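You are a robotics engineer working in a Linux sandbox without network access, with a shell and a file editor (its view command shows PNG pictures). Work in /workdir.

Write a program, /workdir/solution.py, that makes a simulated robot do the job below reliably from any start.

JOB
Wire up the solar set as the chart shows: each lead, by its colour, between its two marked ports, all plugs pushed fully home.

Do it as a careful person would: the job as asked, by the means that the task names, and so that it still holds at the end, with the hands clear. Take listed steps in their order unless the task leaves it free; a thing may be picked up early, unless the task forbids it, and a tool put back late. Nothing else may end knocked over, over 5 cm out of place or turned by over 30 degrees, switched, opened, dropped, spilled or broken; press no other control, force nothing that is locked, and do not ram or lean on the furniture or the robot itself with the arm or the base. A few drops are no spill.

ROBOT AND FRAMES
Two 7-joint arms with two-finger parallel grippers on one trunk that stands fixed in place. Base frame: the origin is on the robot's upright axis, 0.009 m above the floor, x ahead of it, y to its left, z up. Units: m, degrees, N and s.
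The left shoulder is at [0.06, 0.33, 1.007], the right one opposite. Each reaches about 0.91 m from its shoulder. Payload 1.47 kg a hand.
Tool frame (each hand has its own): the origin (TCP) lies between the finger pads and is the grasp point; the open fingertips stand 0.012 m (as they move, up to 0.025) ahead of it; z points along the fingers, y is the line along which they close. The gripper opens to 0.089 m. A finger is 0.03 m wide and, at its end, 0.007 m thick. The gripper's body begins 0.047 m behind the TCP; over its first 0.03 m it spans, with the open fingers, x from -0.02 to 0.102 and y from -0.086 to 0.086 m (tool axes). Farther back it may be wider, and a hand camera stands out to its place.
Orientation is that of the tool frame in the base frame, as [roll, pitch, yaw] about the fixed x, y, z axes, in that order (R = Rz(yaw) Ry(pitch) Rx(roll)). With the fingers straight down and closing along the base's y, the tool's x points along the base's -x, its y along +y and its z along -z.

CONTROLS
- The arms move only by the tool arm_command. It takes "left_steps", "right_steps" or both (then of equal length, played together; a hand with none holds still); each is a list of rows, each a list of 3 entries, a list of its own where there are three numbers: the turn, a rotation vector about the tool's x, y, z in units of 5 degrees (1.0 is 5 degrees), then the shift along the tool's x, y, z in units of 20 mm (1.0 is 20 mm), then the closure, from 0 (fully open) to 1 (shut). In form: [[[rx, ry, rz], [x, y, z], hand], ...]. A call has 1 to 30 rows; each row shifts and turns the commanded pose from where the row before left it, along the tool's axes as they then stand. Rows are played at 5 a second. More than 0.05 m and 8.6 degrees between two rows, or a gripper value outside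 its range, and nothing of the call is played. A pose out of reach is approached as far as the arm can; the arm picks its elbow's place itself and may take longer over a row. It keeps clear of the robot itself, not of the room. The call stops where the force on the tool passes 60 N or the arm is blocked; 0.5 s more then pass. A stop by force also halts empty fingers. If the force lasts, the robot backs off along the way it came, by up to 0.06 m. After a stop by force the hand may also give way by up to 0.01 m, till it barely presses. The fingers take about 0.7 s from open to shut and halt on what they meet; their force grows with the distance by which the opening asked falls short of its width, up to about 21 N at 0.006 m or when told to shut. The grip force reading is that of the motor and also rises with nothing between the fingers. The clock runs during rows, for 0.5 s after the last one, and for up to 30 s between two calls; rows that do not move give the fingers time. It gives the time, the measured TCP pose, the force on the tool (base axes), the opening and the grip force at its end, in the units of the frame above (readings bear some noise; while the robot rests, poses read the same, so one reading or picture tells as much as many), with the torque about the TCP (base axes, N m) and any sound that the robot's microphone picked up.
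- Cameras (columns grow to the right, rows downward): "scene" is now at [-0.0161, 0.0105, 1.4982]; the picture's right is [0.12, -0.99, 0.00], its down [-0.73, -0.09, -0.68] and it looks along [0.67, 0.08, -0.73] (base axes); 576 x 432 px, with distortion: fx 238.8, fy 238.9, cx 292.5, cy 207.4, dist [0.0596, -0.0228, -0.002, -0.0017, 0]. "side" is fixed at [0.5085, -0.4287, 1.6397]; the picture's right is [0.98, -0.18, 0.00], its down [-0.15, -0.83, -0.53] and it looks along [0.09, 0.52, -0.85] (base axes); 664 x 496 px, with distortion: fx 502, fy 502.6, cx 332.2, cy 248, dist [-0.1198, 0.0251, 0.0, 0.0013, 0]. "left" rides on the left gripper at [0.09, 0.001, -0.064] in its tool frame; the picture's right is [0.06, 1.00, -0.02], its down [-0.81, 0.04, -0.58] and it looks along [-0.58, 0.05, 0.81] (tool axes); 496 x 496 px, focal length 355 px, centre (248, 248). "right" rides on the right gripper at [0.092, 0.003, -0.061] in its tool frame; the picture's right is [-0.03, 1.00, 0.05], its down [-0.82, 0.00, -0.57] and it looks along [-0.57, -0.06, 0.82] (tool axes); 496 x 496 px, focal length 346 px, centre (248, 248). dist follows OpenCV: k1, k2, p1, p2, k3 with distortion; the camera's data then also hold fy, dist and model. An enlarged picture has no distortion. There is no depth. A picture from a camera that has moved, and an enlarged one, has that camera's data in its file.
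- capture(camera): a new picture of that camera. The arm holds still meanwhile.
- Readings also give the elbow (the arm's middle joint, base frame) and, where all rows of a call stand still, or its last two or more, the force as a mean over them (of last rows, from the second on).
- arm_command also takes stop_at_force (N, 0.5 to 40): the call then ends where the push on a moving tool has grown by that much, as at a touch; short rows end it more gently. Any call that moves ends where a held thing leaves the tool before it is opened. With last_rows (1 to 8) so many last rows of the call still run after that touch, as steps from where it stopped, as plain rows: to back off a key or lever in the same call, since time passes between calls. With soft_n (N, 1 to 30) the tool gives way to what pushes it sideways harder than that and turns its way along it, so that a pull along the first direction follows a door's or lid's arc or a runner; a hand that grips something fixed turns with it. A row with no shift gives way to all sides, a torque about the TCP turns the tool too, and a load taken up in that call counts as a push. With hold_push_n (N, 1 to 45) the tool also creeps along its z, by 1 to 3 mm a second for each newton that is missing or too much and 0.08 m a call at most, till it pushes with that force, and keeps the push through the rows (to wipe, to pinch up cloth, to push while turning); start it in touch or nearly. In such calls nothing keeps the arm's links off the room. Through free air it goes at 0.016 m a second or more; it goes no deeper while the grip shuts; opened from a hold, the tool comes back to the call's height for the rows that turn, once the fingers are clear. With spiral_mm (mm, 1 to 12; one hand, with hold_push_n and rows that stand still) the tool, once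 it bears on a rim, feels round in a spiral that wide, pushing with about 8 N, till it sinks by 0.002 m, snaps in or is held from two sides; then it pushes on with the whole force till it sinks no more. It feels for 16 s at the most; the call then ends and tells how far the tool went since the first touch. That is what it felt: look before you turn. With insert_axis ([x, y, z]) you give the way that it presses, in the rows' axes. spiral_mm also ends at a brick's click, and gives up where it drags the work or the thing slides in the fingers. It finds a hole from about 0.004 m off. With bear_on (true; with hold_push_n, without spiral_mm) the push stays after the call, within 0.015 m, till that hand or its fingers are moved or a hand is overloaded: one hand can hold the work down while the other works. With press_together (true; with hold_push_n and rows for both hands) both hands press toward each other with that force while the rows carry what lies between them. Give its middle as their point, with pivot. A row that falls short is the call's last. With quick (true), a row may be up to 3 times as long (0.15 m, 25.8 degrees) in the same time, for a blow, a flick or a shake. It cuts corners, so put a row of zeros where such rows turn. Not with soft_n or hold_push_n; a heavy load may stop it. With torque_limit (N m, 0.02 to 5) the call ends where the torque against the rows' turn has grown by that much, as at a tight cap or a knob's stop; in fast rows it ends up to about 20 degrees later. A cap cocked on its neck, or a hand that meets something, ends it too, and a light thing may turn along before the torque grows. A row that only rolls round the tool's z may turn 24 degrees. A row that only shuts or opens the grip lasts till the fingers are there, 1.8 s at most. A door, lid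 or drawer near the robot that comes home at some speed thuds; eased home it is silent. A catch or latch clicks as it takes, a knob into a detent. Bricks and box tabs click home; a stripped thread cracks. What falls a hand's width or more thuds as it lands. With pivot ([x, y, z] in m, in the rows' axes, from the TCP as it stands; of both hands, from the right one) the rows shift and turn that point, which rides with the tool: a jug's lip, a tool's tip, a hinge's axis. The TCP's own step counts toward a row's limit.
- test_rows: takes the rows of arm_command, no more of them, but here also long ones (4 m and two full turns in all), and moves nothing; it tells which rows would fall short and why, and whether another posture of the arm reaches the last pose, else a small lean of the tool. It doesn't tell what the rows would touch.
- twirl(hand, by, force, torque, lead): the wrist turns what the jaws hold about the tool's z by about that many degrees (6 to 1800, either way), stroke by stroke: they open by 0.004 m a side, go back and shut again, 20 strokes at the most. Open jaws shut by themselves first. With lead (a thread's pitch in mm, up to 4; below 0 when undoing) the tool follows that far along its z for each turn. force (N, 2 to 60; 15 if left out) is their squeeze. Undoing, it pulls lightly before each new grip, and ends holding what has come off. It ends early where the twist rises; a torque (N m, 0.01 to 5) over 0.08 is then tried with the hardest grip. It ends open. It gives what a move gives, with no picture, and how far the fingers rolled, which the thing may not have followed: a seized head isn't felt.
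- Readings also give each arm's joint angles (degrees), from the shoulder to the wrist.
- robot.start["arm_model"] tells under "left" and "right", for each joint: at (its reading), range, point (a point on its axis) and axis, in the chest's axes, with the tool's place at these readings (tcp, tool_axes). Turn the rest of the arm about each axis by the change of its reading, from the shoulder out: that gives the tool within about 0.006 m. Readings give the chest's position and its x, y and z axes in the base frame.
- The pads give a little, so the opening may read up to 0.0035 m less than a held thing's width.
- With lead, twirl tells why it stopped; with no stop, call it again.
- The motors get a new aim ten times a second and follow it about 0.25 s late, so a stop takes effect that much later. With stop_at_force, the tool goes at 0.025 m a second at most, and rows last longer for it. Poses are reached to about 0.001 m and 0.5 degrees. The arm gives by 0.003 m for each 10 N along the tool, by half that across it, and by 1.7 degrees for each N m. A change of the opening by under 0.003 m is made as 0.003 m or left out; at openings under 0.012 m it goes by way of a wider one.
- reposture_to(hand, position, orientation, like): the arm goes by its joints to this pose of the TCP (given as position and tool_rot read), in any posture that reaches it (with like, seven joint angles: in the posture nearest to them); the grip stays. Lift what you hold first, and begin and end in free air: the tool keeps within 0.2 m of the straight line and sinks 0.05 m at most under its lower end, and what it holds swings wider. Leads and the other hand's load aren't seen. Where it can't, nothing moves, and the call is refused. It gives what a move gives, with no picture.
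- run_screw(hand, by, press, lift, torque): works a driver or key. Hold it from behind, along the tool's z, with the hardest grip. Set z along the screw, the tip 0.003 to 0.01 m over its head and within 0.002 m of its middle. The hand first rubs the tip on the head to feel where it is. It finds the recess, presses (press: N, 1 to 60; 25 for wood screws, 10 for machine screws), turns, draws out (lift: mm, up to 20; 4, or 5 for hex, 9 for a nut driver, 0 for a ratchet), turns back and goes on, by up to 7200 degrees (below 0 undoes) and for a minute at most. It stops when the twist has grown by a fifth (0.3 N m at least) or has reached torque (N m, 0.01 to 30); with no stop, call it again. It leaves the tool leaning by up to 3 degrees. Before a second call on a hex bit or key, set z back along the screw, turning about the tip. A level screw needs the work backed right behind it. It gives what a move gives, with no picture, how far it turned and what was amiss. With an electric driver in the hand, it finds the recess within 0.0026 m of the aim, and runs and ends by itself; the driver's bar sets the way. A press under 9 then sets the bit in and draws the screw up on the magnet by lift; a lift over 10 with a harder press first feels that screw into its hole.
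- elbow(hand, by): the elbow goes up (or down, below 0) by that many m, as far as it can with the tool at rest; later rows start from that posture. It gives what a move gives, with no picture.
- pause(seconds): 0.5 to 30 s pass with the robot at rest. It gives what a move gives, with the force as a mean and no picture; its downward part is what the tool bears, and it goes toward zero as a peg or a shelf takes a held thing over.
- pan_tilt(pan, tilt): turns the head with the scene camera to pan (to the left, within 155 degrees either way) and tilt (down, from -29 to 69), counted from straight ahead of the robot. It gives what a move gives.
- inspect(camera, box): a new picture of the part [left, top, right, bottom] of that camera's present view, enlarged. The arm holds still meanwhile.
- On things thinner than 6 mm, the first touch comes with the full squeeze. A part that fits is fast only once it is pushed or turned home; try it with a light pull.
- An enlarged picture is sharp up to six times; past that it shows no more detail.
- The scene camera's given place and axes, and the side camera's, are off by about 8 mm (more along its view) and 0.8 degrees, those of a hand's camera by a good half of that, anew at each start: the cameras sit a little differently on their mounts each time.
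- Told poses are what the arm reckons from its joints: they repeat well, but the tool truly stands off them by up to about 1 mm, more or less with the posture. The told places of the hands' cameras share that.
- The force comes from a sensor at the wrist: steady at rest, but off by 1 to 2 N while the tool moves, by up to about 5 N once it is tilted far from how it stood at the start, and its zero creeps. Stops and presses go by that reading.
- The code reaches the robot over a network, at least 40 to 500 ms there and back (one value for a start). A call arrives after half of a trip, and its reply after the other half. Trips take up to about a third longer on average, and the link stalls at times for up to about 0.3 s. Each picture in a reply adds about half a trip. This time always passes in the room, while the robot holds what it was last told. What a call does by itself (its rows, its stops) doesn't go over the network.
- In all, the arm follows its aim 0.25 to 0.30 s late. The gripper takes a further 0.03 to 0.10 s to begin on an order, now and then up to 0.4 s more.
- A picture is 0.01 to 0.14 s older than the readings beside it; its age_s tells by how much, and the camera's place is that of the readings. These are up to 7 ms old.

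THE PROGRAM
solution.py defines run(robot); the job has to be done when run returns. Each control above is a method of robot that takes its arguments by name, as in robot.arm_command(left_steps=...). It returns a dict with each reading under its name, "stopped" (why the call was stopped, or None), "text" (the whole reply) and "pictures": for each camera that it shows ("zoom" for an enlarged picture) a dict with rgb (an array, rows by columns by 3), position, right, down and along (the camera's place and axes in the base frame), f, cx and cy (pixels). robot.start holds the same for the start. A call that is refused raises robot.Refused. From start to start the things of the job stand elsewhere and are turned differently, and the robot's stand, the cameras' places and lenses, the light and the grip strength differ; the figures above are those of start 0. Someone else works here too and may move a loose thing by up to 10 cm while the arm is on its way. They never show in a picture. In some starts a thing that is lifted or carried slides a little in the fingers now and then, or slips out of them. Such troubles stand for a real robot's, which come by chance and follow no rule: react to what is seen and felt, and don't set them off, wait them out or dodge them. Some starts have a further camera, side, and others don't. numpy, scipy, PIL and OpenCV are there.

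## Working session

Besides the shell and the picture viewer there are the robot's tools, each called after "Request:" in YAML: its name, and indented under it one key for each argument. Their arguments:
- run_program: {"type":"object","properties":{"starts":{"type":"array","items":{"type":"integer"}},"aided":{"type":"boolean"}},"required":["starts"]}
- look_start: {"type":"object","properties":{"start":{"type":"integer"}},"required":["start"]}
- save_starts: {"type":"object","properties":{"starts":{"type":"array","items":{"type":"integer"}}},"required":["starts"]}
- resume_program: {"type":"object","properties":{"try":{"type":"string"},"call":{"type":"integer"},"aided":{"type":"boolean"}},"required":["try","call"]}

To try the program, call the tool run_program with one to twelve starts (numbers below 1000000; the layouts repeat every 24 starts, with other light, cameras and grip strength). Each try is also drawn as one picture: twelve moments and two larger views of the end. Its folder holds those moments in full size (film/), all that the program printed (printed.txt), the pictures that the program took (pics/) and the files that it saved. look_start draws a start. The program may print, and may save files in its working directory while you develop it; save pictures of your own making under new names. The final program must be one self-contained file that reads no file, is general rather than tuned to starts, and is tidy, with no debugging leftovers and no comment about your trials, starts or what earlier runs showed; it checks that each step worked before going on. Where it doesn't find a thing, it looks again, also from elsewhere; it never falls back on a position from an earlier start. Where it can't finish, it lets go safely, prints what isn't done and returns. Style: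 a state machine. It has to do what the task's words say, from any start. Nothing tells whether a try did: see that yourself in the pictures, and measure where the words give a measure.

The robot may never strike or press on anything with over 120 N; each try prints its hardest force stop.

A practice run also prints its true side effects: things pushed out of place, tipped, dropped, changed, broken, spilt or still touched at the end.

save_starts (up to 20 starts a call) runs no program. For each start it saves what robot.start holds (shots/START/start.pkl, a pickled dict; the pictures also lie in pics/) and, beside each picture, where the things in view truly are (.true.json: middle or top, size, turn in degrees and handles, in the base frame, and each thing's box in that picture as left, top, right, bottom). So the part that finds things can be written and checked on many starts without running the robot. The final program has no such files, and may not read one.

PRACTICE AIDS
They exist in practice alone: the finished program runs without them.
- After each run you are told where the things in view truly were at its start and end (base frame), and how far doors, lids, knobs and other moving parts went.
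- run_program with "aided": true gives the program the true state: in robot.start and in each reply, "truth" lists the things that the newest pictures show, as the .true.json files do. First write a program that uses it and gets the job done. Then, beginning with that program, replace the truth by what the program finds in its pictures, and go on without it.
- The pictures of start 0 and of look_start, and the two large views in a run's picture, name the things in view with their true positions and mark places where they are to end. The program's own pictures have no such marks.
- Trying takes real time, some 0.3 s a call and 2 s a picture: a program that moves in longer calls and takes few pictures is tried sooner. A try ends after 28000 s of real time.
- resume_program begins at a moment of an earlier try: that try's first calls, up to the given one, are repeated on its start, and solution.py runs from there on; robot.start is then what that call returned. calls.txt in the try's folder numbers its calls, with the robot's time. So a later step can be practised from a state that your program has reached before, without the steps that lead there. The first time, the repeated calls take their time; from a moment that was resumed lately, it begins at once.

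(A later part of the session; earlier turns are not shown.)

```bash
cd /workdir && cat src/10* src/dbg.py src/20*
```

```text
"""Wires up the solar set: reads the chart, finds the ports, then plugs in each lead."""
import contextlib
import functools
import itertools
import re
from dataclasses import dataclass, field

import cv2
import numpy as np
from PIL import Image, ImageDraw, ImageFont
from scipy import ndimage
from scipy.optimize import least_squares, linear_sum_assignment, minimize
from scipy.signal import fftconvolve
from scipy.sparse import csgraph
from scipy.spatial.transform import Rotation

UP = np.array([0.0, 0.0, 1.0])
MM = 0.001


class Setback(Exception):
    """A step did not work; the state machine recovers and tries another way."""


# ---------------------------------------------------------------- geometry

def unit(v):
    return np.asarray(v, float) / np.linalg.norm(v)


def ahead(heading):
    """The level unit vector of a heading in degrees."""
    a = np.radians(heading)
    return np.array([np.cos(a), np.sin(a), 0.0])


def leftward(heading):
    return ahead(heading + 90)


def heading_of(v):
    return float(np.degrees(np.arctan2(v[1], v[0])))


def wrap(angle):
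    return (angle + 180) % 360 - 180


def at_height(point, z):
    return np.array([point[0], point[1], z])


def level_distance(a, b):
    return float(np.hypot(a[0] - b[0], a[1] - b[1]))


def tool_axes(heading, tilt, roll=0.0):
    """Tool axes with the fingers leaning from straight down toward the heading, camera on top."""
    lean = Rotation.from_euler('ZXY', [heading, roll, -tilt], degrees=True).as_matrix()
    return lean @ np.diag([1.0, -1.0, -1.0])


def turn_between(a, b):
    """The rotation vector in degrees, in the axes a, that turns the axes a into the axes b."""
    return Rotation.from_matrix(a.T @ b).as_rotvec(degrees=True)


def floats(values):
    return [float(v) for v in values]


def meeting_point(rays):
    """The point nearest to all rays, each given as (origin, unit direction)."""
    across = [np.eye(3) - np.outer(d, d) for _, d in rays]
    return np.linalg.solve(sum(across), sum(m @ o for m, (o, _) in zip(across, rays)))


class View:
    """A picture with its camera. `fix` is a shift and turn of the camera in its own axes."""

    def __init__(self, picture, fix=None):
        self.rgb = np.asarray(picture['rgb'])
        self.told_origin = np.asarray(picture['position'], float)
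        told = np.array([picture['right'], picture['down'], picture['along']], float).T
        self.told_axes = Rotation.from_matrix(told).as_matrix()
        self.focal = np.array([picture['f'], picture.get('fy', picture['f'])], float)
        self.centre = np.array([picture['cx'], picture['cy']], float) - 0.5
        self.dist = np.asarray(picture['dist'], float) if picture.get('dist') is not None else None
        self.size = np.array(self.rgb.shape[1::-1])
        self.correct(np.zeros(6) if fix is None else fix)

    def correct(self, fix):
        self.origin = self.told_origin + self.told_axes @ fix[:3]
        self.axes = self.told_axes @ Rotation.from_rotvec(fix[3:]).as_matrix()
        return self

    def project(self, points):
        c = (np.asarray(points, float) - self.origin) @ self.axes
        depth = np.maximum(c[..., 2], 1e-4)
        x, y = c[..., 0] / depth, c[..., 1] / depth
        if self.dist is not None:
            k1, k2, p1, p2, k3 = self.dist
            r = np.minimum(x * x + y * y, 3.0)
            gain = 1 + k1 * r + k2 * r ** 2 + k3 * r ** 3
            x, y = (x * gain + 2 * p1 * x * y + p2 * (r + 2 * x * x),
                    y * gain + 2 * p2 * x * y + p1 * (r + 2 * y * y))
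        return np.stack([x, y], -1) * self.focal + self.centre

    def ray(self, pixel):
        xy = (np.asarray(pixel, float) - self.centre) / self.focal
        if self.dist is not None:
            xy = cv2.undistortPoints(xy.reshape(1, 1, 2), np.eye(3), self.dist).ravel()
        return self.origin, unit(self.axes @ np.append(xy, 1.0))

    def on_plane(self, pixel, point, normal=UP):
        origin, direction = self.ray(pixel)
        return origin + direction * ((point - origin) @ normal) / (direction @ normal)

    def shows(self, points, margin=0):
        pixels = self.project(points)
        return bool(np.all(pixels >= margin) and np.all(pixels <= self.size - 1 - margin))

    def sample(self, points):
        """The colours at a grid of points, and which of them lie inside the picture."""
        pixels = self.project(points).astype(np.float32)
        row, col = pixels.shape[0] // 2, pixels.shape[1] // 2
        stride = min(np.linalg.norm(pixels[row, col] - pixels[row, col - 1]),
                     np.linalg.norm(pixels[row, col] - pixels[row - 1, col]))
        source = self.rgb.astype(np.float32)
        if 1.3 < stride < 20:
            source = cv2.GaussianBlur(source, (0, 0), 0.4 * float(stride))
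        colours = cv2.remap(source, pixels, None, cv2.INTER_LINEAR, borderMode=cv2.BORDER_REPLICATE)
        return colours, np.all((pixels >= 0) & (pixels <= self.size - 1), -1)


class Sheet:
    """A flat grid of points in the room, onto which pictures are redrawn true to scale."""

    def __init__(self, middle, right, down, width, height, step):
        self.right, self.down, self.step = right, down, step
        self.shape = (int(height / step) | 1, int(width / step) | 1)
        self.corner = middle - (right * (self.shape[1] // 2) + down * (self.shape[0] // 2)) * step
        rows, cols = np.indices(self.shape)
        self.points = self.point(cols[..., None], rows[..., None])

    def point(self, col, row):
        return self.corner + (self.right * col + self.down * row) * self.step

    def cell(self, points):
        """Column and row of points."""
        offset = (np.asarray(points) - self.corner) / self.step
        return np.stack([offset @ self.right, offset @ self.down], -1)

    def read(self, layer, points, outside=0.0):
        """The values of a layer drawn on this sheet at some points."""
        cells = self.cell(np.atleast_2d(points))
        return ndimage.map_coordinates(layer, [cells[..., 1], cells[..., 0]], np.float32,
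                                       order=1, cval=outside)

    def stroke(self, points, width):
        """A layer with a line of that width through the points."""
        return cv2.polylines(np.zeros(self.shape, np.float32), [np.int32(np.round(self.cell(points)))], False, 1.0,
                             int(round(width / self.step)))

    def draw(self, views):
        """A mosaic of the views, and where any of them shows the sheet."""
        total = np.zeros(self.shape + (3,), np.float32)
        weights = np.zeros(self.shape, np.float32)
        for view in views:
            colours, inside = view.sample(self.points)
            pixels = view.project(self.points)
            border = np.minimum(pixels, view.size - 1 - pixels).min(-1)
            weight = (inside * (np.clip(border, 0, 30) + 0.1)).astype(np.float32)
            total += colours * weight[..., None]
            weights += weight
        seen = weights > 0
        image = total / np.maximum(weights, 1e-6)[..., None]
        if seen.any():
            image[~seen] = np.median(image[seen], 0)
        return image, seen


def disc(radius):
    size = 2 * int(round(radius)) + 1
    return cv2.getStructuringElement(cv2.MORPH_ELLIPSE, (size, size))


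def opened(mask, radius):
    return cv2.morphologyEx(mask.astype(np.uint8), cv2.MORPH_OPEN, disc(radius)) > 0


def closed(mask, radius):
    return cv2.morphologyEx(mask.astype(np.uint8), cv2.MORPH_CLOSE, disc(radius)) > 0


def grown(mask, radius):
    return cv2.dilate(mask.astype(np.uint8), disc(radius)) > 0


def peaks(score, spacing, floor, count):
    """The highest local maxima of a score map as (value, column, row)."""
    rows, cols = np.nonzero((score == ndimage.maximum_filter(score, spacing)) & (score > floor))
    return sorted(zip(score[rows, cols], cols, rows), reverse=True)[:count]


def hue_and_saturation(rgb, white):
    hsv = cv2.cvtColor(((rgb + 2.0) / (white + 2.0)).astype(np.float32), cv2.COLOR_RGB2HSV)
    return hsv[..., 0], hsv[..., 1]



class DBG:
    t = 0
    verbose = False
    n = 0
    cands = []

    @staticmethod
    def log(*a):
        with np.printoptions(precision=4, suppress=True, linewidth=200, legacy='1.25'):
            import builtins
            with open('log.txt', 'a') as f:
                builtins.print('[%.0f]' % DBG.t, *[round(float(x), 4) if isinstance(x, (float, np.floating)) else x for x in a], file=f)

    @staticmethod
    def reply(arm, reply):
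        DBG.t = reply['t']
        arm.joints = reply[arm.name + '_joint angles']
        arm.elbow = reply[arm.name + '_elbow']
        extra = [l for l in reply['text'].splitlines() if not l.startswith(('t:', 'left_', 'right_', 'chest', 'head pan', 'left joints', 'right joints')) and 'as much as was asked' not in l]
        extra = [l for l in extra if 'first touch' not in l and 'sank and bears' not in l and l != 'heard: snap' and 'stops so far' not in l]
        if extra or DBG.verbose:
            DBG.log('MSG', arm.name, extra, arm.position, arm.force, arm.width)

    @staticmethod
    def begin(port, gap):
        DBG.gap = gap
        DBG.p0 = None
        with open('steps.txt', 'a') as f:
            f.write('\n[%.0f] %s %s:' % (DBG.t, port.device.split()[1][:3] + port.label[:3], port.kind[-1]))

    @staticmethod
    def step(arm, d, f0):
        if DBG.p0 is None: DBG.p0 = arm.position
        o = (arm.position - DBG.p0) * 1000
        with open('steps.txt', 'a') as f:
            f.write(' %.1f/%.0fN(%.0f,%.0f)%s' % (DBG.gap(arm.position) * 1000, (f0 - arm.force) @ d, o @ np.cross(UP, d), o[2], '*' * arm.heard_snap()))

    @staticmethod
    def save(name, img):
        DBG.n += 1
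        img = np.clip(img, 0, 255).astype(np.uint8)
        cv2.imwrite('d%03d_%s.jpg' % (DBG.n, name), img[..., ::-1] if img.ndim == 3 else img)

    @staticmethod
    def dump(name, obj):
        import pickle
        pickle.dump(obj, open(name + '.pkl', 'wb'))


    @staticmethod
    def truth(w):
        if 'truth' not in w.bench.robot.start: return []
        t = w.bench.robot.capture(camera=w.errand.arm.name if w.errand else 'scene')['truth']
        return t if isinstance(t, list) else t['things']

    @staticmethod
    def mark(tv, plugs):
        im = np.clip(tv.image / np.median(tv.image, (0, 1)) * 150, 0, 255).astype(np.uint8).copy()
        im[cv2.morphologyEx((np.max(list(tv.layers.values()), 0) > 0.6).astype(np.uint8), cv2.MORPH_GRADIENT, np.ones((2, 2))) > 0] = 255
        for p in plugs:
            cv2.arrowedLine(im, np.int32(tv.sheet.cell(p.point(-p.length / 2))), np.int32(tv.sheet.cell(p.point(p.length / 2))), (255, 0, 255), 1)
        return im

    @staticmethod
    def survey(w):
        DBG.save('survey', DBG.mark(w.view, sum(w.loose.values(), [])))
        DBG.log('pic', DBG.n)

    @staticmethod
    def near(w, view, plugs):
        DBG.save('near', DBG.mark(view, plugs))

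    @staticmethod
    def inhand(w, tag):
        e = w.errand; arm = e.arm
        sh = arm.position + arm.axes @ e.shoulder
        if tag == 'left': sh = e.port.as_seen_by[arm]
        T = [t for t in DBG.truth(w) if t['name'] == e.port.colour + ' plug']
        if T:
            t = min(T, key=lambda t: np.linalg.norm(t['centre'] - sh))
            h = heading_of(arm.axes[:, 2]); d = np.array(t['centre']) - sh
            DBG.log('TRUE', tag, np.array([d @ ahead(h), d @ leftward(h), d[2]]).round(4) * 1000, 'yaw %.0f' % wrap(t['yaw'] + 90 - h), 'tilt', t['tilt'], t['size'] if tag == 'shut' else '')

    @staticmethod
    def end(w):
        import time
        DBG.log('END', [p.attempts for p in w.bench.ports], [int(p.home) for p in w.bench.ports], time.process_time())
        DBG.dump('ports', dict(heading=w.bench.heading, ports=[(str(p), p.colour, p.point, p.filled) for p in w.bench.ports]))

# ---------------------------------------------------------------- the robot

FULL_OPENING = 0.089
HEEL = np.array([-0.015, 0.0, 0.025])   # lower corner of the nearly shut pads, in tool axes
TOE = np.array([0.015, 0.0, 0.025])     # their corner on the camera's side


@functools.lru_cache(64)
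def hand_outline(opening):
    """Points on the outside of the fingers, gripper, camera and wrist, in tool axes."""
    pad, knuckle = opening / 2, 0.054 + 0.36 * opening
    fingers = [(-0.015, 0.015, pad + 0.007, 0.025), (-0.015, 0.015, pad + 0.015, 0.014),
               (-0.015, 0.015, pad + 0.017, -0.01), (-0.016, 0.016, pad + 0.034, -0.036),
               (-0.02, 0.02, knuckle, -0.047), (-0.02, 0.02, knuckle, -0.065), (-0.03, 0.03, 0.054, -0.085)]
    sections = fingers + [np.mean(pair, 0) for pair in zip(fingers, fingers[1:])]
    sections += [(0.07, 0.102, 0.025, -0.065), (-0.055, 0.115, 0.028, -0.085), (-0.06, 0.09, 0.028, -0.12)]
    sections += [(-0.04, 0.04, 0.045, z) for z in (-0.12, -0.16, -0.2, -0.25, -0.3)]
    return np.array([(x, y, z) for low, high, half, z in sections
                     for x in np.linspace(low, high, 4 if z > -0.06 else 2)
                     for y in np.linspace(-half, half, 7 if z > -0.06 else 3)])


class Camera:
    def __init__(self, robot, name):
        self.robot, self.name = robot, name
        self.fix = np.zeros(6)
        self.whole = View(robot.start['pictures'][name])

    def capture(self):
        self.whole = View(self.robot.capture(camera=self.name)['pictures'][self.name], self.fix)
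        return self.whole

    def present(self):
        """The camera as it stands now, for aiming."""
        return self.whole.correct(self.fix)

    def enlarge(self, points):
        """An enlarged view that holds the given points as far as the camera sees them."""
        whole = self.present()
        pixels = np.clip(whole.project(points), 0, whole.size)
        share = np.clip(np.max(np.ptp(pixels, axis=0) / whole.size), 1 / 6, 0.98)
        span = np.ceil(whole.size * share)
        corner = np.clip(np.round((pixels.min(0) + pixels.max(0) - span) / 2), 0, whole.size - span)
        reply = self.robot.inspect(camera=self.name, box=[int(v) for v in (*corner, *(corner + span))])
        return View(reply['pictures']['zoom'], self.fix)

    def enlarge_about(self, point, radius):
        right = self.present().axes[:, 0] * radius
        return self.enlarge([point - right, point + right])


class HandCamera(Camera):
    def __init__(self, robot, arm):
        super().__init__(robot, arm.name)
        self.arm = arm
        self.mount_origin = arm.axes.T @ (self.whole.told_origin - arm.position)
        self.mount_axes = arm.axes.T @ self.whole.told_axes

    def present(self):
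        self.whole.told_origin = self.arm.position + self.arm.axes @ self.mount_origin
        self.whole.told_axes = self.arm.axes @ self.mount_axes
        return self.whole.correct(self.fix)

    def enlarge(self, points):
        if not self.arm.steady:
            self.arm.rest()
        return super().enlarge(points)

    def stand_for(self, point, axes, distance, right=0.0, down=0.0):
        """The TCP's place from which the point shows that many degrees right of and below the middle."""
        sight = unit([np.tan(np.radians(right)), np.tan(np.radians(down)), 1.0])
        return point - axes @ (self.mount_origin + self.mount_axes @ sight * distance)


class Kinematics:
    def __init__(self, start, name):
        model = start['arm_model'][name]
        chest, chest_axes = np.array(start['chest position']), np.array(start['chest axes'])
        self.readings = np.radians(model['at'])
        self.low, self.high = np.radians(model['range']).T
        self.points = np.array(model['point']) @ chest_axes + chest
        self.hinges = np.array([unit(axis) for axis in np.array(model['axis']) @ chest_axes])
        self.crosses = [np.cross(np.eye(3), hinge) for hinge in self.hinges]
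        self.tcp = np.array(model['tcp']) @ chest_axes + chest
        self.axes = chest_axes.T @ np.array(model['tool_axes']).T
        self.shoulder = self.points[0]
        elbow, wrist = self.points[3], self.points[5]
        self.length = np.linalg.norm(elbow - self.shoulder) + np.linalg.norm(wrist - elbow)
        to_wrist = self.axes.T @ (wrist - self.tcp)
        self.hand_length, self.wrist_offset = -to_wrist[2], np.hypot(*to_wrist[:2])

    def forward(self, angles):
        """TCP, tool axes, and each joint's point and axis, for angles in radians."""
        turn, shift, points, hinges = np.eye(3), np.zeros(3), [], []
        for point, hinge, cross, angle in zip(self.points, self.hinges, self.crosses, angles - self.readings):
            points.append(turn @ point + shift)
            hinges.append(turn @ hinge)
            step = np.eye(3) + np.sin(angle) * cross + (1 - np.cos(angle)) * cross @ cross
            shift = shift + turn @ (point - step @ point)
            turn = turn @ step
        return turn @ self.tcp + shift, turn @ self.axes, np.array(points), np.array(hinges)

    def elbow_up_angles(self, position, axes):
        """Joint angles in degrees that reach a pose with the elbow up, or None."""
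        swing = np.radians(heading_of(position - axes[:, 2] * self.hand_length - self.shoulder))
        angles = np.array([swing * np.sign(self.hinges[0][2]), 0.0, 0.0, 1.7, 0.0, 1.0, 0.0])
        for _ in range(80):
            tcp, tool, points, hinges = self.forward(angles)
            error = np.append(position - tcp, 0.3 * Rotation.from_matrix(axes @ tool.T).as_rotvec())
            if np.linalg.norm(error) < 5e-4:
                return np.degrees(angles)
            jacobian = np.vstack([np.cross(hinges, tcp - points).T, 0.3 * hinges.T])
            step = jacobian.T @ np.linalg.solve(jacobian @ jacobian.T + 1e-4 * np.eye(6), error)
            angles = np.clip(angles + step * min(1, 0.3 / np.abs(step).max()), self.low + 0.05, self.high - 0.05)
        return None

    def spare_reach(self, position, axes):
        """How much farther the arm could stretch at this pose; below zero it is out of reach."""
        to_wrist = position - axes[:, 2] * self.hand_length - self.shoulder
        along = to_wrist @ axes[:, 2]
        across = np.sqrt(max(to_wrist @ to_wrist - along ** 2, 0.0))
        return self.length - np.hypot(along, across - self.wrist_offset)

    def comfort(self, position, axes):
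        """How far a pose is from being out of reach or too close to the robot; below zero it won't do."""
        wrist = position - axes[:, 2] * self.hand_length
        return min(self.spare_reach(position, axes), np.linalg.norm(wrist - self.shoulder) - 0.17,
                   level_distance(wrist, self.shoulder) - 0.15, level_distance(wrist, np.zeros(3)) - 0.24)


class Arm:
    """One arm: keeps the commanded pose and turns wanted poses into rows."""

    def __init__(self, robot, name):
        self.robot, self.name = robot, name
        self.side = 1 if name == 'left' else -1
        self.kinematics = Kinematics(robot.start, name)
        self.heard = []
        self.heard_pop = False      # whether a plug has ever come out of its port while this arm moved
        self.take(robot.start)
        self.aim, self.aim_axes = self.position, self.axes
        self.closure = float(np.clip(1 - self.width / FULL_OPENING, 0, 1))
        self.camera = HandCamera(robot, self)
        self.parked = False

    def take(self, reply):
        self.position = np.array(reply[self.name + '_position'], float)
        self.axes = Rotation.from_euler('xyz', reply[self.name + '_tool_rot'], degrees=True).as_matrix()
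        self.force = np.array(reply[self.name + '_force'], float)
        self.width = reply[self.name + '_width']
        self.stopped = reply.get('stopped')
        self.fell_short = 'out of reach' in reply['text']
        self.steady = False
        self.heard += [line for line in reply['text'].splitlines() if line.startswith('heard')]
        self.heard_pop |= 'pop' in ' '.join(self.heard)
        DBG.reply(self, reply)  # DBG

    def heard_snap(self):
        """Whether a plug has snapped home, and none has popped out since."""
        sounds = re.findall('snap|click|pop', ' '.join(self.heard))
        return bool(sounds) and sounds[-1] != 'pop'

    def rows(self, poses, stride, twist):
        """Rows along straight lines through the poses, and the pose at the end of each row."""
        rows, ends = [], []
        position, axes = self.aim, self.aim_axes
        for goal, goal_axes in poses:
            turn = turn_between(axes, goal_axes)
            count = int(np.ceil(max(np.linalg.norm(goal - position) / stride, np.linalg.norm(turn) / twist, 0.1)))
            shift = (goal - position) / count
            for _ in range(count):
                rows.append([floats(turn / count / 5), floats(axes.T @ shift / 0.02), self.closure])
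                position = position + shift
                axes = axes @ Rotation.from_rotvec(turn / count, degrees=True).as_matrix()
                ends.append((position, axes))
        return rows, ends

    def can_follow(self, poses):
        rows = next(rows for scale in itertools.count(1)
                    for rows in self.rows(poses, 0.04 * scale, 8 * scale)[:1] if len(rows) <= 30)
        try:
            reply = self.robot.test_rows(**{self.name + '_steps': rows})
        except self.robot.Refused:
            return False
        if 'fall short' in reply['text']: DBG.log('test_rows', reply['text'])  # DBG
        return 'fall short' not in reply['text']

    def follow(self, poses, stride=0.04, twist=8.0, **options):
        """Moves through the poses; tells whether it got to the end without a stop."""
        self.parked = False
        rows, ends = self.rows(poses, stride, twist)
        for first in range(0, len(rows), 30):
            way = [(self.aim, self.aim_axes)] + ends[first:first + 30]
            self.take(self.robot.arm_command(**{self.name + '_steps': rows[first:first + 30]}, **options))
            if self.stopped and (options.get('stop_at_force', 99) > 3.5 or 'limit' in self.stopped): DBG.log('STOP', options, self.position, self.force, self.stopped[:70])  # DBG
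            if 'the measured one' in (self.stopped or '') or (
                    self.fell_short and np.linalg.norm(way[-1][0] - self.position) > 3 * MM):
                self.aim, self.aim_axes = self.position, self.axes
                return False
            if self.stopped:
                self.aim, self.aim_axes = self.nearest_on(way)
                return False
            self.aim, self.aim_axes = way[-1]
        return True

    def nearest_on(self, way):
        """Where a stop has left the commanded pose: on the way, as far along as the tool got."""
        best = (4 * MM, self.position, self.axes)
        for (start, start_axes), (end, end_axes) in zip(way, way[1:]):
            turn = turn_between(start_axes, end_axes)
            line = np.append(end - start, turn * MM)
            here = np.append(self.position - start, turn_between(start_axes, self.axes) * MM)
            share = np.clip(here @ line / max(line @ line, 1e-12), 0, 1)
            miss = np.linalg.norm(here - share * line)
            if miss < best[0]:
                best = (miss, start + share * (end - start),
                        start_axes @ Rotation.from_rotvec(turn * share, degrees=True).as_matrix())
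        return best[1:]

    def move(self, position, axes=None, **options):
        return self.follow([(position, self.aim_axes if axes is None else axes)], **options)

    def settle(self, position, tolerance=0.4 * MM):
        """Trims away what the last move has left between the tool and a position close by."""
        for _ in range(3):
            error = position - self.position
            if not tolerance < np.linalg.norm(error) < 0.01:
                break
            self.move(self.aim + error)

    def push(self, direction, enough):
        """Presses in a direction, step by step, until something snaps or `enough(force)`, and eases off again.

        The first steps let a plug find its socket; the later ones make up for the arm's giving way sideways.
        Gives the place that the tool got to."""
        unloaded, axes, line = self.force, self.axes, None
        self.heard.clear()
        going = self.move(self.aim + direction * 8 * MM, stride=1.5 * MM)
        for _ in range(14):
            force, snapped = (unloaded - self.force) @ direction, self.heard_snap()
            DBG.step(self, direction, unloaded)  # DBG
            if not going or enough(force):
                break
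            if line is None and force > 7:
                line = self.position
            drift = np.zeros(3) if line is None else np.cross(direction, np.cross(self.position - line, direction))
            going = self.move(self.aim + direction * (3 if force < 28 and not snapped else 1.8) * MM - 0.8 * drift,
                              self.aim_axes @ self.axes.T @ axes, stride=1.6 * MM)
            if snapped:
                break
        reached = self.position
        DBG.log('push', self.force - unloaded, self.heard)  # DBG
        self.move(reached + direction * 0.5 * MM, axes, stride=3 * MM)
        return reached

    def set_opening(self, width):
        self.closure = float(np.clip(1 - width / FULL_OPENING, 0, 1))
        self.move(self.aim)

    def rest(self):
        self.take(self.robot.pause(seconds=0.5))
        self.steady = True

    def reposture(self, position, axes):
        angles = self.kinematics.elbow_up_angles(position, axes)
        if angles is None:
            return False
        try:
            self.take(self.robot.reposture_to(
                hand=self.name, position=floats(position), like=floats(angles),
                orientation=floats(Rotation.from_matrix(axes).as_euler('xyz', degrees=True))))
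        except self.robot.Refused:
            return False
        self.parked = False
        self.aim, self.aim_axes = (self.position, self.axes) if self.stopped else (position, axes)
        return not self.stopped
```

```bash
cd /workdir && cat src/30* src/32*
```

```text
# ---------------------------------------------------------------- finding the devices

WORK_HEIGHT = 0.78      # first guess for aiming the cameras; every real height is measured


def colour_blobs(view, hues):
    """Middles, at working height, of the solid patches of a range of hues."""
    smooth = cv2.GaussianBlur(view.rgb.astype(np.float32), (0, 0), 1.0)
    bright = smooth[smooth.sum(-1) > np.percentile(smooth.sum(-1), 70)]
    hue, saturation = hue_and_saturation(smooth, np.median(bright, 0))
    mask = opened((hue > hues[0]) & (hue < hues[1]) & (saturation > hues[2]) & (smooth.max(-1) > 25), 2)
    _, _, stats, middles = cv2.connectedComponentsWithStats(mask.astype(np.uint8))
    blobs = []
    for stat, middle in zip(stats[1:], middles[1:]):
        if view.ray(middle)[1][2] < -0.3:
            point = view.on_plane(middle, UP * (WORK_HEIGHT + 0.015))
            area = stat[cv2.CC_STAT_AREA] * ((point - view.origin) @ view.axes[:, 2] / view.focal[0]) ** 2
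            if 0.0008 < area < 0.03:
                blobs.append((point, area))
    return blobs


def guess_rows(view):
    """Likely (middle, heading) of the row of devices, from the controller, radio and lantern."""
    blues, yellows, greens = (colour_blobs(view, hues) for hues in
                              ((185, 265, 0.45), (20, 72, 0.5), (100, 185, 0.3)))
    guesses = []
    for partners, others, gap, other_gap in ((yellows, greens, 0.375, 0.475), (greens, yellows, 0.475, 0.375)):
        for (blue, blue_area), (partner, area) in itertools.product(blues, partners):
            heading = heading_of(blue - partner) - 90
            middle = blue - leftward(heading) * 0.21 - ahead(heading) * 0.02
            third = blue - leftward(heading) * other_gap
            misfit = (abs(level_distance(blue, partner) - gap) / 0.03
                      + min([level_distance(other, third) / 0.03 for other, _ in others] + [3])
                      + abs(np.log(blue_area / 0.012)) + abs(np.log(area / 0.006)))
            if misfit < 8 and abs(wrap(heading - heading_of(middle))) < 50:
                guesses.append((misfit, at_height(middle, WORK_HEIGHT), heading))
    return [guess[1:] for guess in sorted(guesses, key=lambda guess: guess[0])][:2]


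# Half width and half height of each kind of opening.
OPENINGS = {'round': (3.0 * MM, 3.0 * MM), 'usb_a': (6.4 * MM, 2.6 * MM), 'usb_c': (4.6 * MM, 1.6 * MM)}
# Device, marking and kind of every port of the set.
PORTS = [('SOLAR PANEL', 'OUT', 'round'), ('CHARGE CONTROLLER', 'SOLAR', 'round'),
         ('CHARGE CONTROLLER', 'BATTERY', 'round'), ('HOUSE BATTERY', 'CHARGE', 'round'),
         ('HOUSE BATTERY', 'FAN', 'round'), ('HOUSE BATTERY', 'LAMP', 'round'),
         ('HOUSE BATTERY', 'USB', 'usb_a'), ('WEATHER RADIO', 'POWER', 'usb_c'),
         ('CAMP LANTERN', 'POWER', 'round'), ('CABIN FAN', 'POWER', 'round')]
COLOURS = ('yellow', 'red', 'blue', 'green', 'black')
HAND_CAMERA_DOUBT = np.array([4 * MM, 4 * MM, 7 * MM, 0.008, 0.008, 0.008])


@dataclass(eq=False)
class Port:
    device: str
    label: str
    kind: str
    point: np.ndarray
    colour: str = ''
    filled: bool = False                         # a plug is in it
    home: bool = False                           # and has been seen to be fully in
    attempts: int = 0
    springy: bool = False                        # its plug has sprung out of fingers that eased their grip
    plug_length: float = 0.0                     # of the body of the plug that is in it
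    plugged_by: Arm = None
    sighting: tuple = ()                         # view and pixel in which the head saw it
    as_seen_by: dict = field(default_factory=dict)  # its place as each arm has measured it

    def __str__(self):
        return f'{self.device} {self.label}'


def word_pattern(ink):
    """A word's ink, cropped to its bounds and brought to one size, as a unit vector."""
    rows, cols = np.nonzero(ink > 0.45 * ink.max())
    if len(rows) < 12:
        return np.zeros(96 * 16)
    crop = ink[rows.min():rows.max() + 1, cols.min():cols.max() + 1].astype(np.float32)
    pattern = cv2.GaussianBlur(cv2.resize(crop, (96, 16), interpolation=cv2.INTER_AREA), (0, 0), 1.6, sigmaY=1.0)
    pattern -= pattern.mean()
    return pattern.ravel() / (np.linalg.norm(pattern) + 1e-9)


def likeness(ink, word):
    """How well some ink, from 0 to 1, reads as a word."""
    page = Image.new('L', (700, 70))
    ImageDraw.Draw(page).text((8, 8), word, 255, ImageFont.load_default(44), stroke_width=1)
    return float(word_pattern(ink) @ word_pattern(np.asarray(page)))


def opening_outline(kind, margin, count=16):
    """Points (right, down) on the outline of an opening, widened by a margin."""
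    angles = np.arange(count) * 2 * np.pi / count
    outline = np.stack([np.cos(angles), np.sin(angles)], 1)
    if kind != 'round':
        outline /= np.abs(outline).max(1, keepdims=True)
    return outline * (np.array(OPENINGS[kind]) + margin)


def opening_score(image, step, kind):
    """High where a dark opening of this kind has a lighter rim and a plain face around it."""
    light = cv2.GaussianBlur(np.log(image.mean(-1) + 12), (0, 0), 0.25 * MM / step)

    def on_outline(layer, margin):
        return np.array([cv2.warpAffine(layer, np.float32([[1, 0, -x], [0, 1, -y]]), layer.shape[::-1],
                                        borderMode=cv2.BORDER_REPLICATE)
                         for x, y in opening_outline(kind, margin) / step])

    inside = np.maximum(np.sort(on_outline(light, -1.1 * MM), 0)[-4], light)
    rim = np.maximum(np.maximum(on_outline(light, 0.1 * MM), on_outline(light, 0.45 * MM)), on_outline(light, 0.8 * MM))
    face = on_outline(light, 3.0 * MM)
    return np.sort(rim, 0)[2] - inside - 2 * face.std(0)


def find_openings(views, middle, heading, height):
    """Likely openings in the upright plane of the faces, as (score, point, kind)."""
    sheet = Sheet(middle, -leftward(heading), -UP, 1.0, height, 0.6 * MM)
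    image, seen = sheet.draw(views)
    scores = np.array([opening_score(image, sheet.step, kind) * seen for kind in OPENINGS])
    return [(value, sheet.point(col, row), list(OPENINGS)[scores[:, row, col].argmax()])
            for value, col, row in peaks(scores.max(0), 25, 0.03, 30)]


def line_of_openings(openings, eye, height):
    """Middle and heading of the level line at this height that holds most of the openings."""
    points = np.array([eye + (p - eye) * (height - eye[2]) / (p[2] - eye[2]) for _, p, _ in openings])
    best = np.zeros(len(points), bool)
    for a, b in itertools.combinations(points, 2):
        if level_distance(a, b) > 0.2:
            near = np.abs((points - a) @ np.cross(unit(b - a), UP)) < 4 * MM
            best = near if near.sum() > best.sum() else best
    if best.sum() < 6:
        raise Setback('no row of ports in view')
    return fit_row(points[best])


def fit_row(points):
    """Middle of a row of ports, and the heading in which plugs go into them."""
    points = np.array(points)
    middle = points.mean(0)
    along = np.append(np.linalg.svd((points - middle)[:, :2])[2][0], 0.0)
    inward = np.cross(along, UP)
    spread = (points - middle) @ along
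    return middle + along * (spread.min() + spread.max()) / 2, heading_of(inward * np.sign(inward @ middle))


def face_likeness(colour, device):
    """How well the colour of a face, against that of the whole row, suits a device."""
    red, green, blue = np.log(colour)
    if device == 'CAMP LANTERN':
        return float(np.clip((green - red) / 0.4, 0, 1))
    if device == 'WEATHER RADIO':
        return float(red - blue > 0.5)
    if device == 'CHARGE CONTROLLER':
        return float(blue - red > 0.5)
    neutral = np.ptp([red, green, blue]) < 0.5
    return float(neutral and (green > 0.05) == (device == 'CABIN FAN'))


def marking_over(views, point, heading):
    """The ink of the marking over an opening, and the colour of the face there."""
    marking = Sheet(point + UP * 19.5 * MM, -leftward(heading), -UP, 46 * MM, 15 * MM, 0.4 * MM).draw(views)[0]
    light = marking.mean(-1)
    ink = max((cv2.morphologyEx(light, way, disc(5)) for way in (cv2.MORPH_TOPHAT, cv2.MORPH_BLACKHAT)),
              key=lambda layer: np.sum(layer * np.abs(light - np.median(light))))
    return ink, np.median(marking, (0, 1))


def name_ports(views, middle, heading):
    """All ports of the set, told apart by their markings, their shape and their device's colour."""
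    middle, heading = line_of_openings(find_openings(views, middle, heading, 0.24), views[0].origin, middle[2])
    openings = find_openings(views, middle, heading, 0.03)
    if len(openings) < len(PORTS):
        raise Setback('not all ports are in view')
    right = -leftward(heading)
    usual = np.median(Sheet(middle - UP * 0.08, right, -UP, 0.7, 0.06, 4 * MM).draw(views)[0], (0, 1))
    fits = np.zeros((len(openings), len(PORTS)))
    for i, (value, point, kind) in enumerate(openings):
        ink, face = marking_over(views, point, heading)
        for j, (device, label, wanted) in enumerate(PORTS):
            fits[i, j] = (likeness(ink, label) + 0.3 * (kind == wanted) + min(value, 0.15)
                          + 0.3 * face_likeness((face + 5) / (usual + 5), device))
    ports = []
    for j, i in zip(*linear_sum_assignment(fits.T, maximize=True)):
        DBG.log('port', PORTS[j], openings[i][0], (openings[i][1] - middle) @ right, (openings[i][1] - middle)[2], fits[i, j], np.sort(fits[i])[-2])  # DBG
        if fits[i, j] < 0.85:
            raise Setback(f'the port {PORTS[j][1]} was not made out')
        point = openings[i][1]
        view = min(views, key=lambda v: np.abs(v.project(point) / v.size - 0.5).max())
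        ports.append(Port(*PORTS[j], point, sighting=(view, view.project(point))))
    return ports


def sight_port(view, port, guess, heading, doubt):
    """The pixel of the port's middle in a close view, sought within `doubt` of a guess, or None."""
    right = -leftward(heading)
    sheet = Sheet(guess, right, -UP, 2 * doubt + 24 * MM, 3 * doubt + 16 * MM, 0.3 * MM)
    image, seen = sheet.draw([view])
    light = cv2.GaussianBlur(np.log(image.mean(-1) + 12), (0, 0), 1.5)
    detail = np.abs(light - cv2.GaussianBlur(light, (0, 0), 4))
    around = np.vstack([opening_outline(port.kind, margin * MM, 32) for margin in range(3, 9)]) @ [right, -UP]
    found = []
    for value, col, row in peaks(opening_score(image, sheet.step, port.kind) * seen, 41, 0.08, 6):
        point = sheet.point(col, row)
        clutter = sheet.read(detail, point + around).mean()   # tells a letter O from an opening
        DBG.cands.append((port.label, value, clutter, *((point - guess) @ np.array([right, UP]).T)))  # DBG
        if clutter < 0.015 + 0.02 * value:
            marked = likeness(marking_over([view], point, heading)[0], port.label) - 0.5 if doubt > 0.015 else 0
            found.append((min(value, 0.5) + 2 * marked - 5 * clutter, point))
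    value, point = max(found, key=lambda item: item[0], default=(0, None))
    if value < 0.05:
        return None
    close = Sheet(point, right, -UP, *(2 * np.array(OPENINGS[port.kind]) + 6 * MM), 0.08 * MM)
    image, seen = close.draw([view])
    if not seen.all():
        return None
    slopes = np.gradient(cv2.GaussianBlur(image.mean(-1), (0, 0), 2))
    symmetry = -sum(fftconvolve(slope, slope) for slope in slopes)
    row, col = np.unravel_index(symmetry.argmax(), symmetry.shape)
    return view.project(close.point(col / 2, row / 2))


def sight_miss(view, pixel, point, fix):
    """By how many metres a camera with this fix sees the point beside the pixel."""
    view.correct(fix)
    return (view.project(point) - pixel) / view.focal * np.linalg.norm(point - view.origin)


def adjust_camera(sightings):
    """The fix of a hand's camera and the ports' places that best explain all (port, view, pixel)."""
    ports = list(dict.fromkeys(port for port, _, _ in sightings))
    guesses = np.array([port.point for port in ports])

    def misfit(values):
        shifts = values[6:].reshape(-1, 3)
        misses = [sight_miss(view, pixel, (guesses + shifts)[ports.index(port)], values[:6]) / (0.2 * MM)
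                  for port, view, pixel in sightings]
        return np.concatenate([*misses, values[:6] / HAND_CAMERA_DOUBT, shifts.ravel() / 0.05])

    rough = least_squares(misfit, np.zeros(6 + guesses.size), x_scale=MM, max_nfev=8)
    fit = least_squares(misfit, rough.x, x_scale=MM, loss='soft_l1', f_scale=2, max_nfev=20)
    misses = np.linalg.norm(misfit(fit.x)[:2 * len(sightings)].reshape(-1, 2), axis=1) * 0.2 * MM
    return fit.x[:6], dict(zip(ports, guesses + fit.x[6:].reshape(-1, 3))), misses


# ---------------------------------------------------------------- reading the chart

def chart_boxes(view):
    """Corners (clockwise from top left) of the chart's framed boxes, in rows of two."""
    light = cv2.resize(view.rgb.mean(-1).astype(np.float32), None, fx=2, fy=2, interpolation=cv2.INTER_CUBIC)
    light = cv2.GaussianBlur(light, (0, 0), 1.0)
    paper = cv2.blur(cv2.morphologyEx(light, cv2.MORPH_CLOSE, disc(7)), (9, 9))
    for share in (0.85, 0.9, 0.8, 0.93):
        boxes = []
        count, labels, stats, _ = cv2.connectedComponentsWithStats(np.uint8(light > share * paper), connectivity=4)
        for label in range(1, count):
            if 0.003 < stats[label, cv2.CC_STAT_AREA] / light.size < 0.05:
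                points = np.argwhere(labels == label)[:, ::-1].astype(np.float32)
                hull = cv2.convexHull(points)
                corners = points[[np.argmax(points @ way) for way in ((-1, -1), (1, -1), (1, 1), (-1, 1))]]
                width, height = np.linalg.norm(corners[[1, 3]] - corners[0], axis=1)
                if cv2.contourArea(corners) > 0.88 * cv2.contourArea(hull) and 2 * height < width < 5 * height:
                    boxes.append(corners / 2 - 0.25)
        if len(boxes) == 2 * len(COLOURS):
            boxes.sort(key=lambda box: box[:, 0].mean())
            return list(zip(*(sorted(column, key=lambda box: box[:, 1].mean())
                              for column in (boxes[:len(COLOURS)], boxes[len(COLOURS):]))))
    raise Setback('the chart was not made out')


def chart_ink(view, corners):
    """The ink inside four corners of the chart, redrawn upright."""
    warp = cv2.getPerspectiveTransform(np.float32(corners), np.float32([[0, 0], [239, 0], [239, 79], [0, 79]]))
    light = cv2.warpPerspective(view.rgb.max(-1).astype(np.float32), warp, (240, 80), flags=cv2.INTER_CUBIC)
    return np.clip(1 - light / np.percentile(light, 75), 0, 1)


def read_chart(view, ports):
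    """Gives each port the colour of the lead that the chart shows for it."""
    port_fits, colour_fits = [], []
    for left, right in chart_boxes(view):
        for box in (left, right):
            ink = chart_ink(view, box)[4:-2, 3:-3]
            split = 24 + int(np.argmin(ink[24:40].sum(1)))
            port_fits.append([likeness(ink[:split], port.device) + likeness(ink[split:], port.label) for port in ports])
        lift = (left[1] - left[2]) * 0.1
        ink = chart_ink(view, np.array([left[1], right[0], right[3], left[2]]) + lift)[:, 36:-36]
        split = 38 + int(np.argmin(ink[38:56].sum(1)))
        colour_fits.append([likeness(ink[:split], colour.upper()) for colour in COLOURS])
    port_fits, colour_fits = np.array(port_fits), np.array(colour_fits)
    boxes, named = linear_sum_assignment(port_fits, maximize=True)
    rows, colours = linear_sum_assignment(colour_fits, maximize=True)
    DBG.log('chart', named, colours, (port_fits[boxes, named]).round(2), (port_fits[boxes, named] - np.sort(port_fits, 1)[:, -2]).round(2), colour_fits[rows, colours].round(2), np.sort(colour_fits, 1)[:, -2].round(2))  # DBG
    if port_fits[boxes, named].min() < 0.6 or colour_fits[rows, colours].min() < 0.4:
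        raise Setback('the chart was not legible')
    for box, index in zip(boxes, named):
        ports[index].colour = COLOURS[colours[box // 2]]
```

```bash
cd /workdir && cat src/40*
```

```text
# ---------------------------------------------------------------- finding the leads

HUES = {'red': (-45, 24), 'yellow': (24, 85), 'green': (85, 182), 'blue': (182, 275)}
BODY_LENGTH = 26 * MM
CORD_WIDTH = 4 * MM
CORD_STEP = 5 * MM      # between the points of a traced cord
# Usual width and height of the body, and length of the metal tip, of each kind of plug.
PLUG_SIZES = {'round': (12.5 * MM, 11.5 * MM, 8.7 * MM), 'usb_a': (16.3 * MM, 9.0 * MM, 8.5 * MM),
              'usb_c': (13.2 * MM, 9.0 * MM, 6.5 * MM)}


def plug_kind(colour, width):
    if colour != 'black':
        return 'round'
    return 'usb_a' if width > 14.7 * MM else 'usb_c'


@dataclass(eq=False)
class Plug:
    colour: str
    middle: np.ndarray      # of its body
    heading: float          # in which its tip points
    score: float = 0.0
    width: float = 0.0
    length: float = BODY_LENGTH

    def point(self, along, left=0.0):
        return (self.middle + np.multiply.outer(along, ahead(self.heading))
                + np.multiply.outer(left, leftward(self.heading)))


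def lead_layers(image, ground, step, black_expected):
    """For each colour of lead, how surely (0 to 1) each pixel shows it against the ground.

    What is dark beside another lead counts as its shadow, unless the black lead is expected there."""
    hue, saturation = hue_and_saturation(image, ground)
    brightness = ((image + 2) / (ground + 2)).max(-1)
    within = {colour: (hue - low) % 360 < high - low for colour, (low, high) in HUES.items()}
    chroma = saturation * brightness - np.where(within['blue'], 0.22, 0.1)      # shadows and gloss are bluish
    vivid = np.clip((saturation - 0.2) / 0.2, 0, 1) * np.clip(chroma / 0.08, 0, 1)
    layers = {colour: vivid * within[colour] for colour in HUES}
    plain = (vivid < 0.5) & ~grown(opened(vivid > 0.8, MM / step), 3.5 * MM / step)     # clear of the other leads
    grey = image.mean(-1) + 2
    sharp = grey < 0.62 * cv2.dilate(np.minimum(grey, ground.mean(-1) * 1.2), disc(MM / step + 2))
    dark = (brightness < 0.4 + 0.12 * step / MM) | closed(sharp, 1.5 * MM / step) & (brightness < 0.54)
    core = opened(dark & plain | (brightness < 0.42) & (vivid < 0.3) & black_expected, MM / step)
    rim = ndimage.binary_propagation(core, mask=core | sharp & (brightness < 0.62) & plain)
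    glossy = opened(closed(rim, 9 * MM / step) & (grey < 0.82 * ground.mean(-1)) & (vivid < 0.5), 4.5 * MM / step)
    matt = np.clip((0.68 - brightness) / 0.16, 0, 1) * (1 - vivid) * (grown(core, 4 * MM / step) | rim)
    black = np.maximum(matt, glossy)
    parts, count = ndimage.label(grown(black > 0.5, 6 * MM / step))
    areas = ndimage.sum(black, parts, range(count + 1)) * (step / MM) ** 2
    layers['black'] = black * (areas > (100 if black_expected else 220))[parts]
    cover = np.max(list(layers.values()), 0)        # a plug goes on under a cord that lies on it
    return {colour: np.maximum(layer, cover * closed(layer > 0.5, 3 * MM / step)).astype(np.float32)
            for colour, layer in layers.items()}


def other_colours(colour):
    return [other for other in COLOURS if other != colour]


def grid(alongs, lefts):
    return np.stack(np.meshgrid(alongs, lefts), -1).reshape(-1, 2) * MM


def falling_edge(profile, places):
    """Where a profile falls most steeply."""
    fall = -np.gradient(profile)
    near = (np.abs(places - places[fall.argmax()]) < 1.0 * MM) & (fall >= 0.5 * fall.max())
    return float(np.average(places[near], weights=fall[near])) if fall.max() > 0 else float(places.mean())


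def shoulder_shift(view, colour, shoulder, heading):
    """By how much the body of a plug between the fingers ends ahead of where it is thought to."""
    sheet = Sheet(shoulder + UP * 2 * MM, ahead(heading), leftward(heading), 24 * MM, 6 * MM, 0.15 * MM)
    strip = ndimage.gaussian_filter1d(sheet.draw([view])[0].mean(0), 2, axis=0) + 5
    if colour == 'black':
        profile = -np.log(strip.mean(-1))
    else:
        tint = np.log(strip) - np.log(strip).mean(-1, keepdims=True)
        profile = tint @ np.cos(np.radians(np.mean(HUES[colour]) - np.array([0, 120, 240])))
    return falling_edge(profile, (sheet.points[0] - shoulder) @ ahead(heading))


class TopView:
    """The table redrawn from above at the height of the plugs' middles, with the leads marked."""

    def __init__(self, sheet, views, bare, sought):
        self.sheet, self.eye = sheet, views[0].origin
        image, seen = sheet.draw(views)
        self.image = cv2.GaussianBlur(image, (0, 0), 0.7)
        self.visible = seen & bare
        layers = lead_layers(self.image, self.ground(), sheet.step, sought == 'black')
        self.layers = {colour: layer * self.visible for colour, layer in layers.items()}
        self.hanging = np.zeros(sheet.shape, np.float32)     # where a cord is known to be off the table

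    def ground(self):
        """The colour that each pixel would have without the leads."""
        usual = np.median(self.image[self.visible] if self.visible.any() else self.image[0], 0)
        skip = max(int(3 * MM / self.sheet.step), 1)
        coarse = np.where(self.visible[..., None], self.image, usual)[::skip, ::skip]
        coarse = cv2.copyMakeBorder(np.uint8(coarse), 12, 12, 12, 12, cv2.BORDER_REFLECT)
        return cv2.resize(cv2.medianBlur(coarse, 23)[12:-12, 12:-12].astype(np.float32), self.sheet.shape[::-1])

    def smear(self, point, direction, height):
        """How much wider a thing of this height looks in that direction, seen at a slant."""
        sight = point - self.eye
        return 0.7 * height * np.abs(direction @ sight / sight[2])

    def plugs(self, colour):
        """The loose plugs of one colour, the surest first."""
        layer, step = self.layers[colour], self.sheet.step
        solid = cv2.GaussianBlur(layer, (0, 0), 4.5 * MM / step)
        found = [self.plug_at(colour, self.sheet.point(col, row))
                 for _, col, row in peaks(solid, int(12 * MM / step), 0.55, 12)]
        plugs = []
        for plug in sorted(found, key=lambda plug: -plug.score):
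            if plug.score > 0.62 and all(level_distance(plug.middle, other.middle) > 0.012 for other in plugs):
                plugs.append(self.sharpened(plug))
        return plugs

    def plug_at(self, colour, point):
        """The best fit near a point of a plug's outline: a body, bare around, with a boot behind."""
        plug = Plug(colour, point, 0.0)
        spare = 1.5 if colour == 'black' else 0
        for turns, shifts in ((np.arange(0, 360, 15), grid(range(-8, 9, 2), (-2, 0, 2))),
                              (np.arange(-12, 13, 3), grid((-1, 0, 1), (-1, 0, 1)))):
            middle, heading, plug.score = plug.middle, plug.heading, -9
            for angle in heading + turns:
                frame = np.array([ahead(angle), leftward(angle)])
                long, wide = self.smear(point, frame, 10) / 2
                parts = [(1.0, grid(np.linspace(-10 - long, 10 + long, 6), (-4 - wide, 0, 4 + wide))),
                         (-0.5, grid(range(-10, 11, 4), (-9 - wide - spare, 9 + wide + spare))),
                         (-0.4, grid((16.5 + long, 19 + long, 24 + long), (-4, 0, 4))),
                         (-0.2, grid((-17 - long, -21 - long), (-6.5 - wide, 6.5 + wide))),
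                         (0.35, grid((-16 - long, -19 - long, -22, -25, -28), (0,)))]
                middles = middle + shifts @ frame
                scores = sum(weight * self.sheet.read(self.layers[colour], middles[:, None] + spots @ frame).mean(1)
                             for weight, spots in parts) - 0.35
                if scores.max() > plug.score:
                    plug.middle, plug.heading, plug.score = middles[scores.argmax()], wrap(angle), float(scores.max())
        return plug

    def ink(self, colour):
        return -np.log(self.image.mean(-1) + 5) if colour == 'black' else self.layers[colour]

    def body_end(self, plug, way, least, most):
        """How far ahead of (way 1) or behind (way -1) the plug's middle its body ends."""
        along, ink = np.arange(least, most, 0.2 * MM), self.ink(plug.colour)
        return falling_edge(sum(self.sheet.read(ink, plug.point(way * along, left * MM))
                                for left in (-4.8, -4, 4, 4.8)), along)

    def area(self, colours, point, heading, alongs, lefts):
        """How many square mm of a patch about a point, given in mm along and left of a heading, show these leads."""
        patch = point + grid(alongs, lefts) @ [ahead(heading), leftward(heading)]
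        shown = np.max([self.sheet.read(self.layers[colour], patch) for colour in colours], 0) > 0.6
        return float(shown.sum() * alongs.step * lefts.step)

    def sharpened(self, plug):
        """The plug with its pose and size taken from the four edges of its body."""
        ink = self.ink(plug.colour)
        across = np.arange(4, 13.5, 0.2) * MM
        stations = np.arange(-9, 10, 3) * MM
        sides = np.array([[side * falling_edge(self.sheet.read(ink, plug.point(station, side * across)), across)
                           for side in (1, -1)] for station in stations])
        centres = sides.mean(1)
        slope = np.median([(centres[j] - centres[i]) / (stations[j] - stations[i])
                           for i, j in itertools.combinations(range(len(stations)), 2) if j > i + 1])
        plug.middle = plug.point(0.0, np.median(centres - slope * stations))
        plug.heading += float(np.clip(np.degrees(slope), -10, 10))
        plug.width = np.median(sides[:, 0] - sides[:, 1]) - self.smear(plug.middle, leftward(plug.heading), 9 * MM)
        rear = self.body_end(plug, -1, 9 * MM, (21 if plug.colour == 'black' else 17.5) * MM)
        front = self.body_end(plug, 1, 22.5 * MM - rear, 31 * MM - rear)
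        plug.middle = plug.point((front - rear) / 2)
        plug.length = float(np.clip(front + rear - self.smear(plug.middle, ahead(plug.heading), 9 * MM), 0.024, 0.030))
        return plug

    def cord(self, colour, start=None):
        """Points along one lead from end to end; it begins near `start` if that is given."""
        parts, count = ndimage.label(opened(self.layers[colour] > 0.5, MM / self.sheet.step))
        in_the_open = opened(self.visible, 0.02 / self.sheet.step)      # not just a shadow between two devices
        areas = ndimage.sum(in_the_open, parts, range(count + 1)) * self.sheet.step ** 2
        points = self.sheet.points[(parts > 0) & (areas[parts] > 50 * MM ** 2)]
        if len(points) < 50:
            return np.zeros((0, 3))
        cells = np.unique(np.round(points / 0.008), axis=0, return_inverse=True)[1].ravel()
        points = np.stack([np.bincount(cells, column) / np.bincount(cells) for column in points.T], 1)
        gaps = np.linalg.norm(points[:, None] - points, axis=-1)
        pieces = csgraph.connected_components(gaps < 0.15, directed=False)[1]
        keep = pieces == np.bincount(pieces).argmax()
        points, gaps = points[keep], gaps[keep][:, keep]
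        ways, steps = csgraph.dijkstra(gaps * (1 + gaps / 0.04), directed=False, return_predecessors=True)
        first = ways.max(1).argmax() if start is None else np.linalg.norm(points - start, axis=1).argmin()
        path = [ways[first].argmax()]
        while path[-1] != first:
            path.append(steps[first, path[-1]])
        line = points[path[::-1]]
        run = np.append(0, np.cumsum(np.linalg.norm(np.diff(line, axis=0), axis=1)))
        even = np.stack([np.interp(np.arange(0, run[-1], CORD_STEP), run, column) for column in line.T], 1)
        return ndimage.gaussian_filter1d(even, 1.2, axis=0, mode='nearest')

    def hanging_cord(self, colour, sockets, plugs):
        """Points along a lead from the first of the sockets that it hangs from; redraws it where it truly is."""
        line = self.cord(colour, sockets[0])
        run = np.arange(len(line)) * CORD_STEP
        rise = np.interp(np.minimum(run, run[::-1]) if len(sockets) == 2 else run, (0, 0.05, 0.15), (0.032, 0.025, 0))
        line = line + (self.eye - line) * (rise / (self.eye[2] - line[:, 2]))[:, None]
        self.layers[colour] = np.max([self.sheet.stroke(np.vstack([sockets[0], line, *sockets[1:]]), 3 * MM)] + [
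            self.sheet.stroke(plug.point(np.array([-8 * MM, 8 * MM])), plug.width) for plug in plugs], 0)
        for point in line[rise > 5 * MM]:
            self.hanging = np.maximum(self.hanging, self.sheet.stroke([point, point], 0.04))
        return line
```

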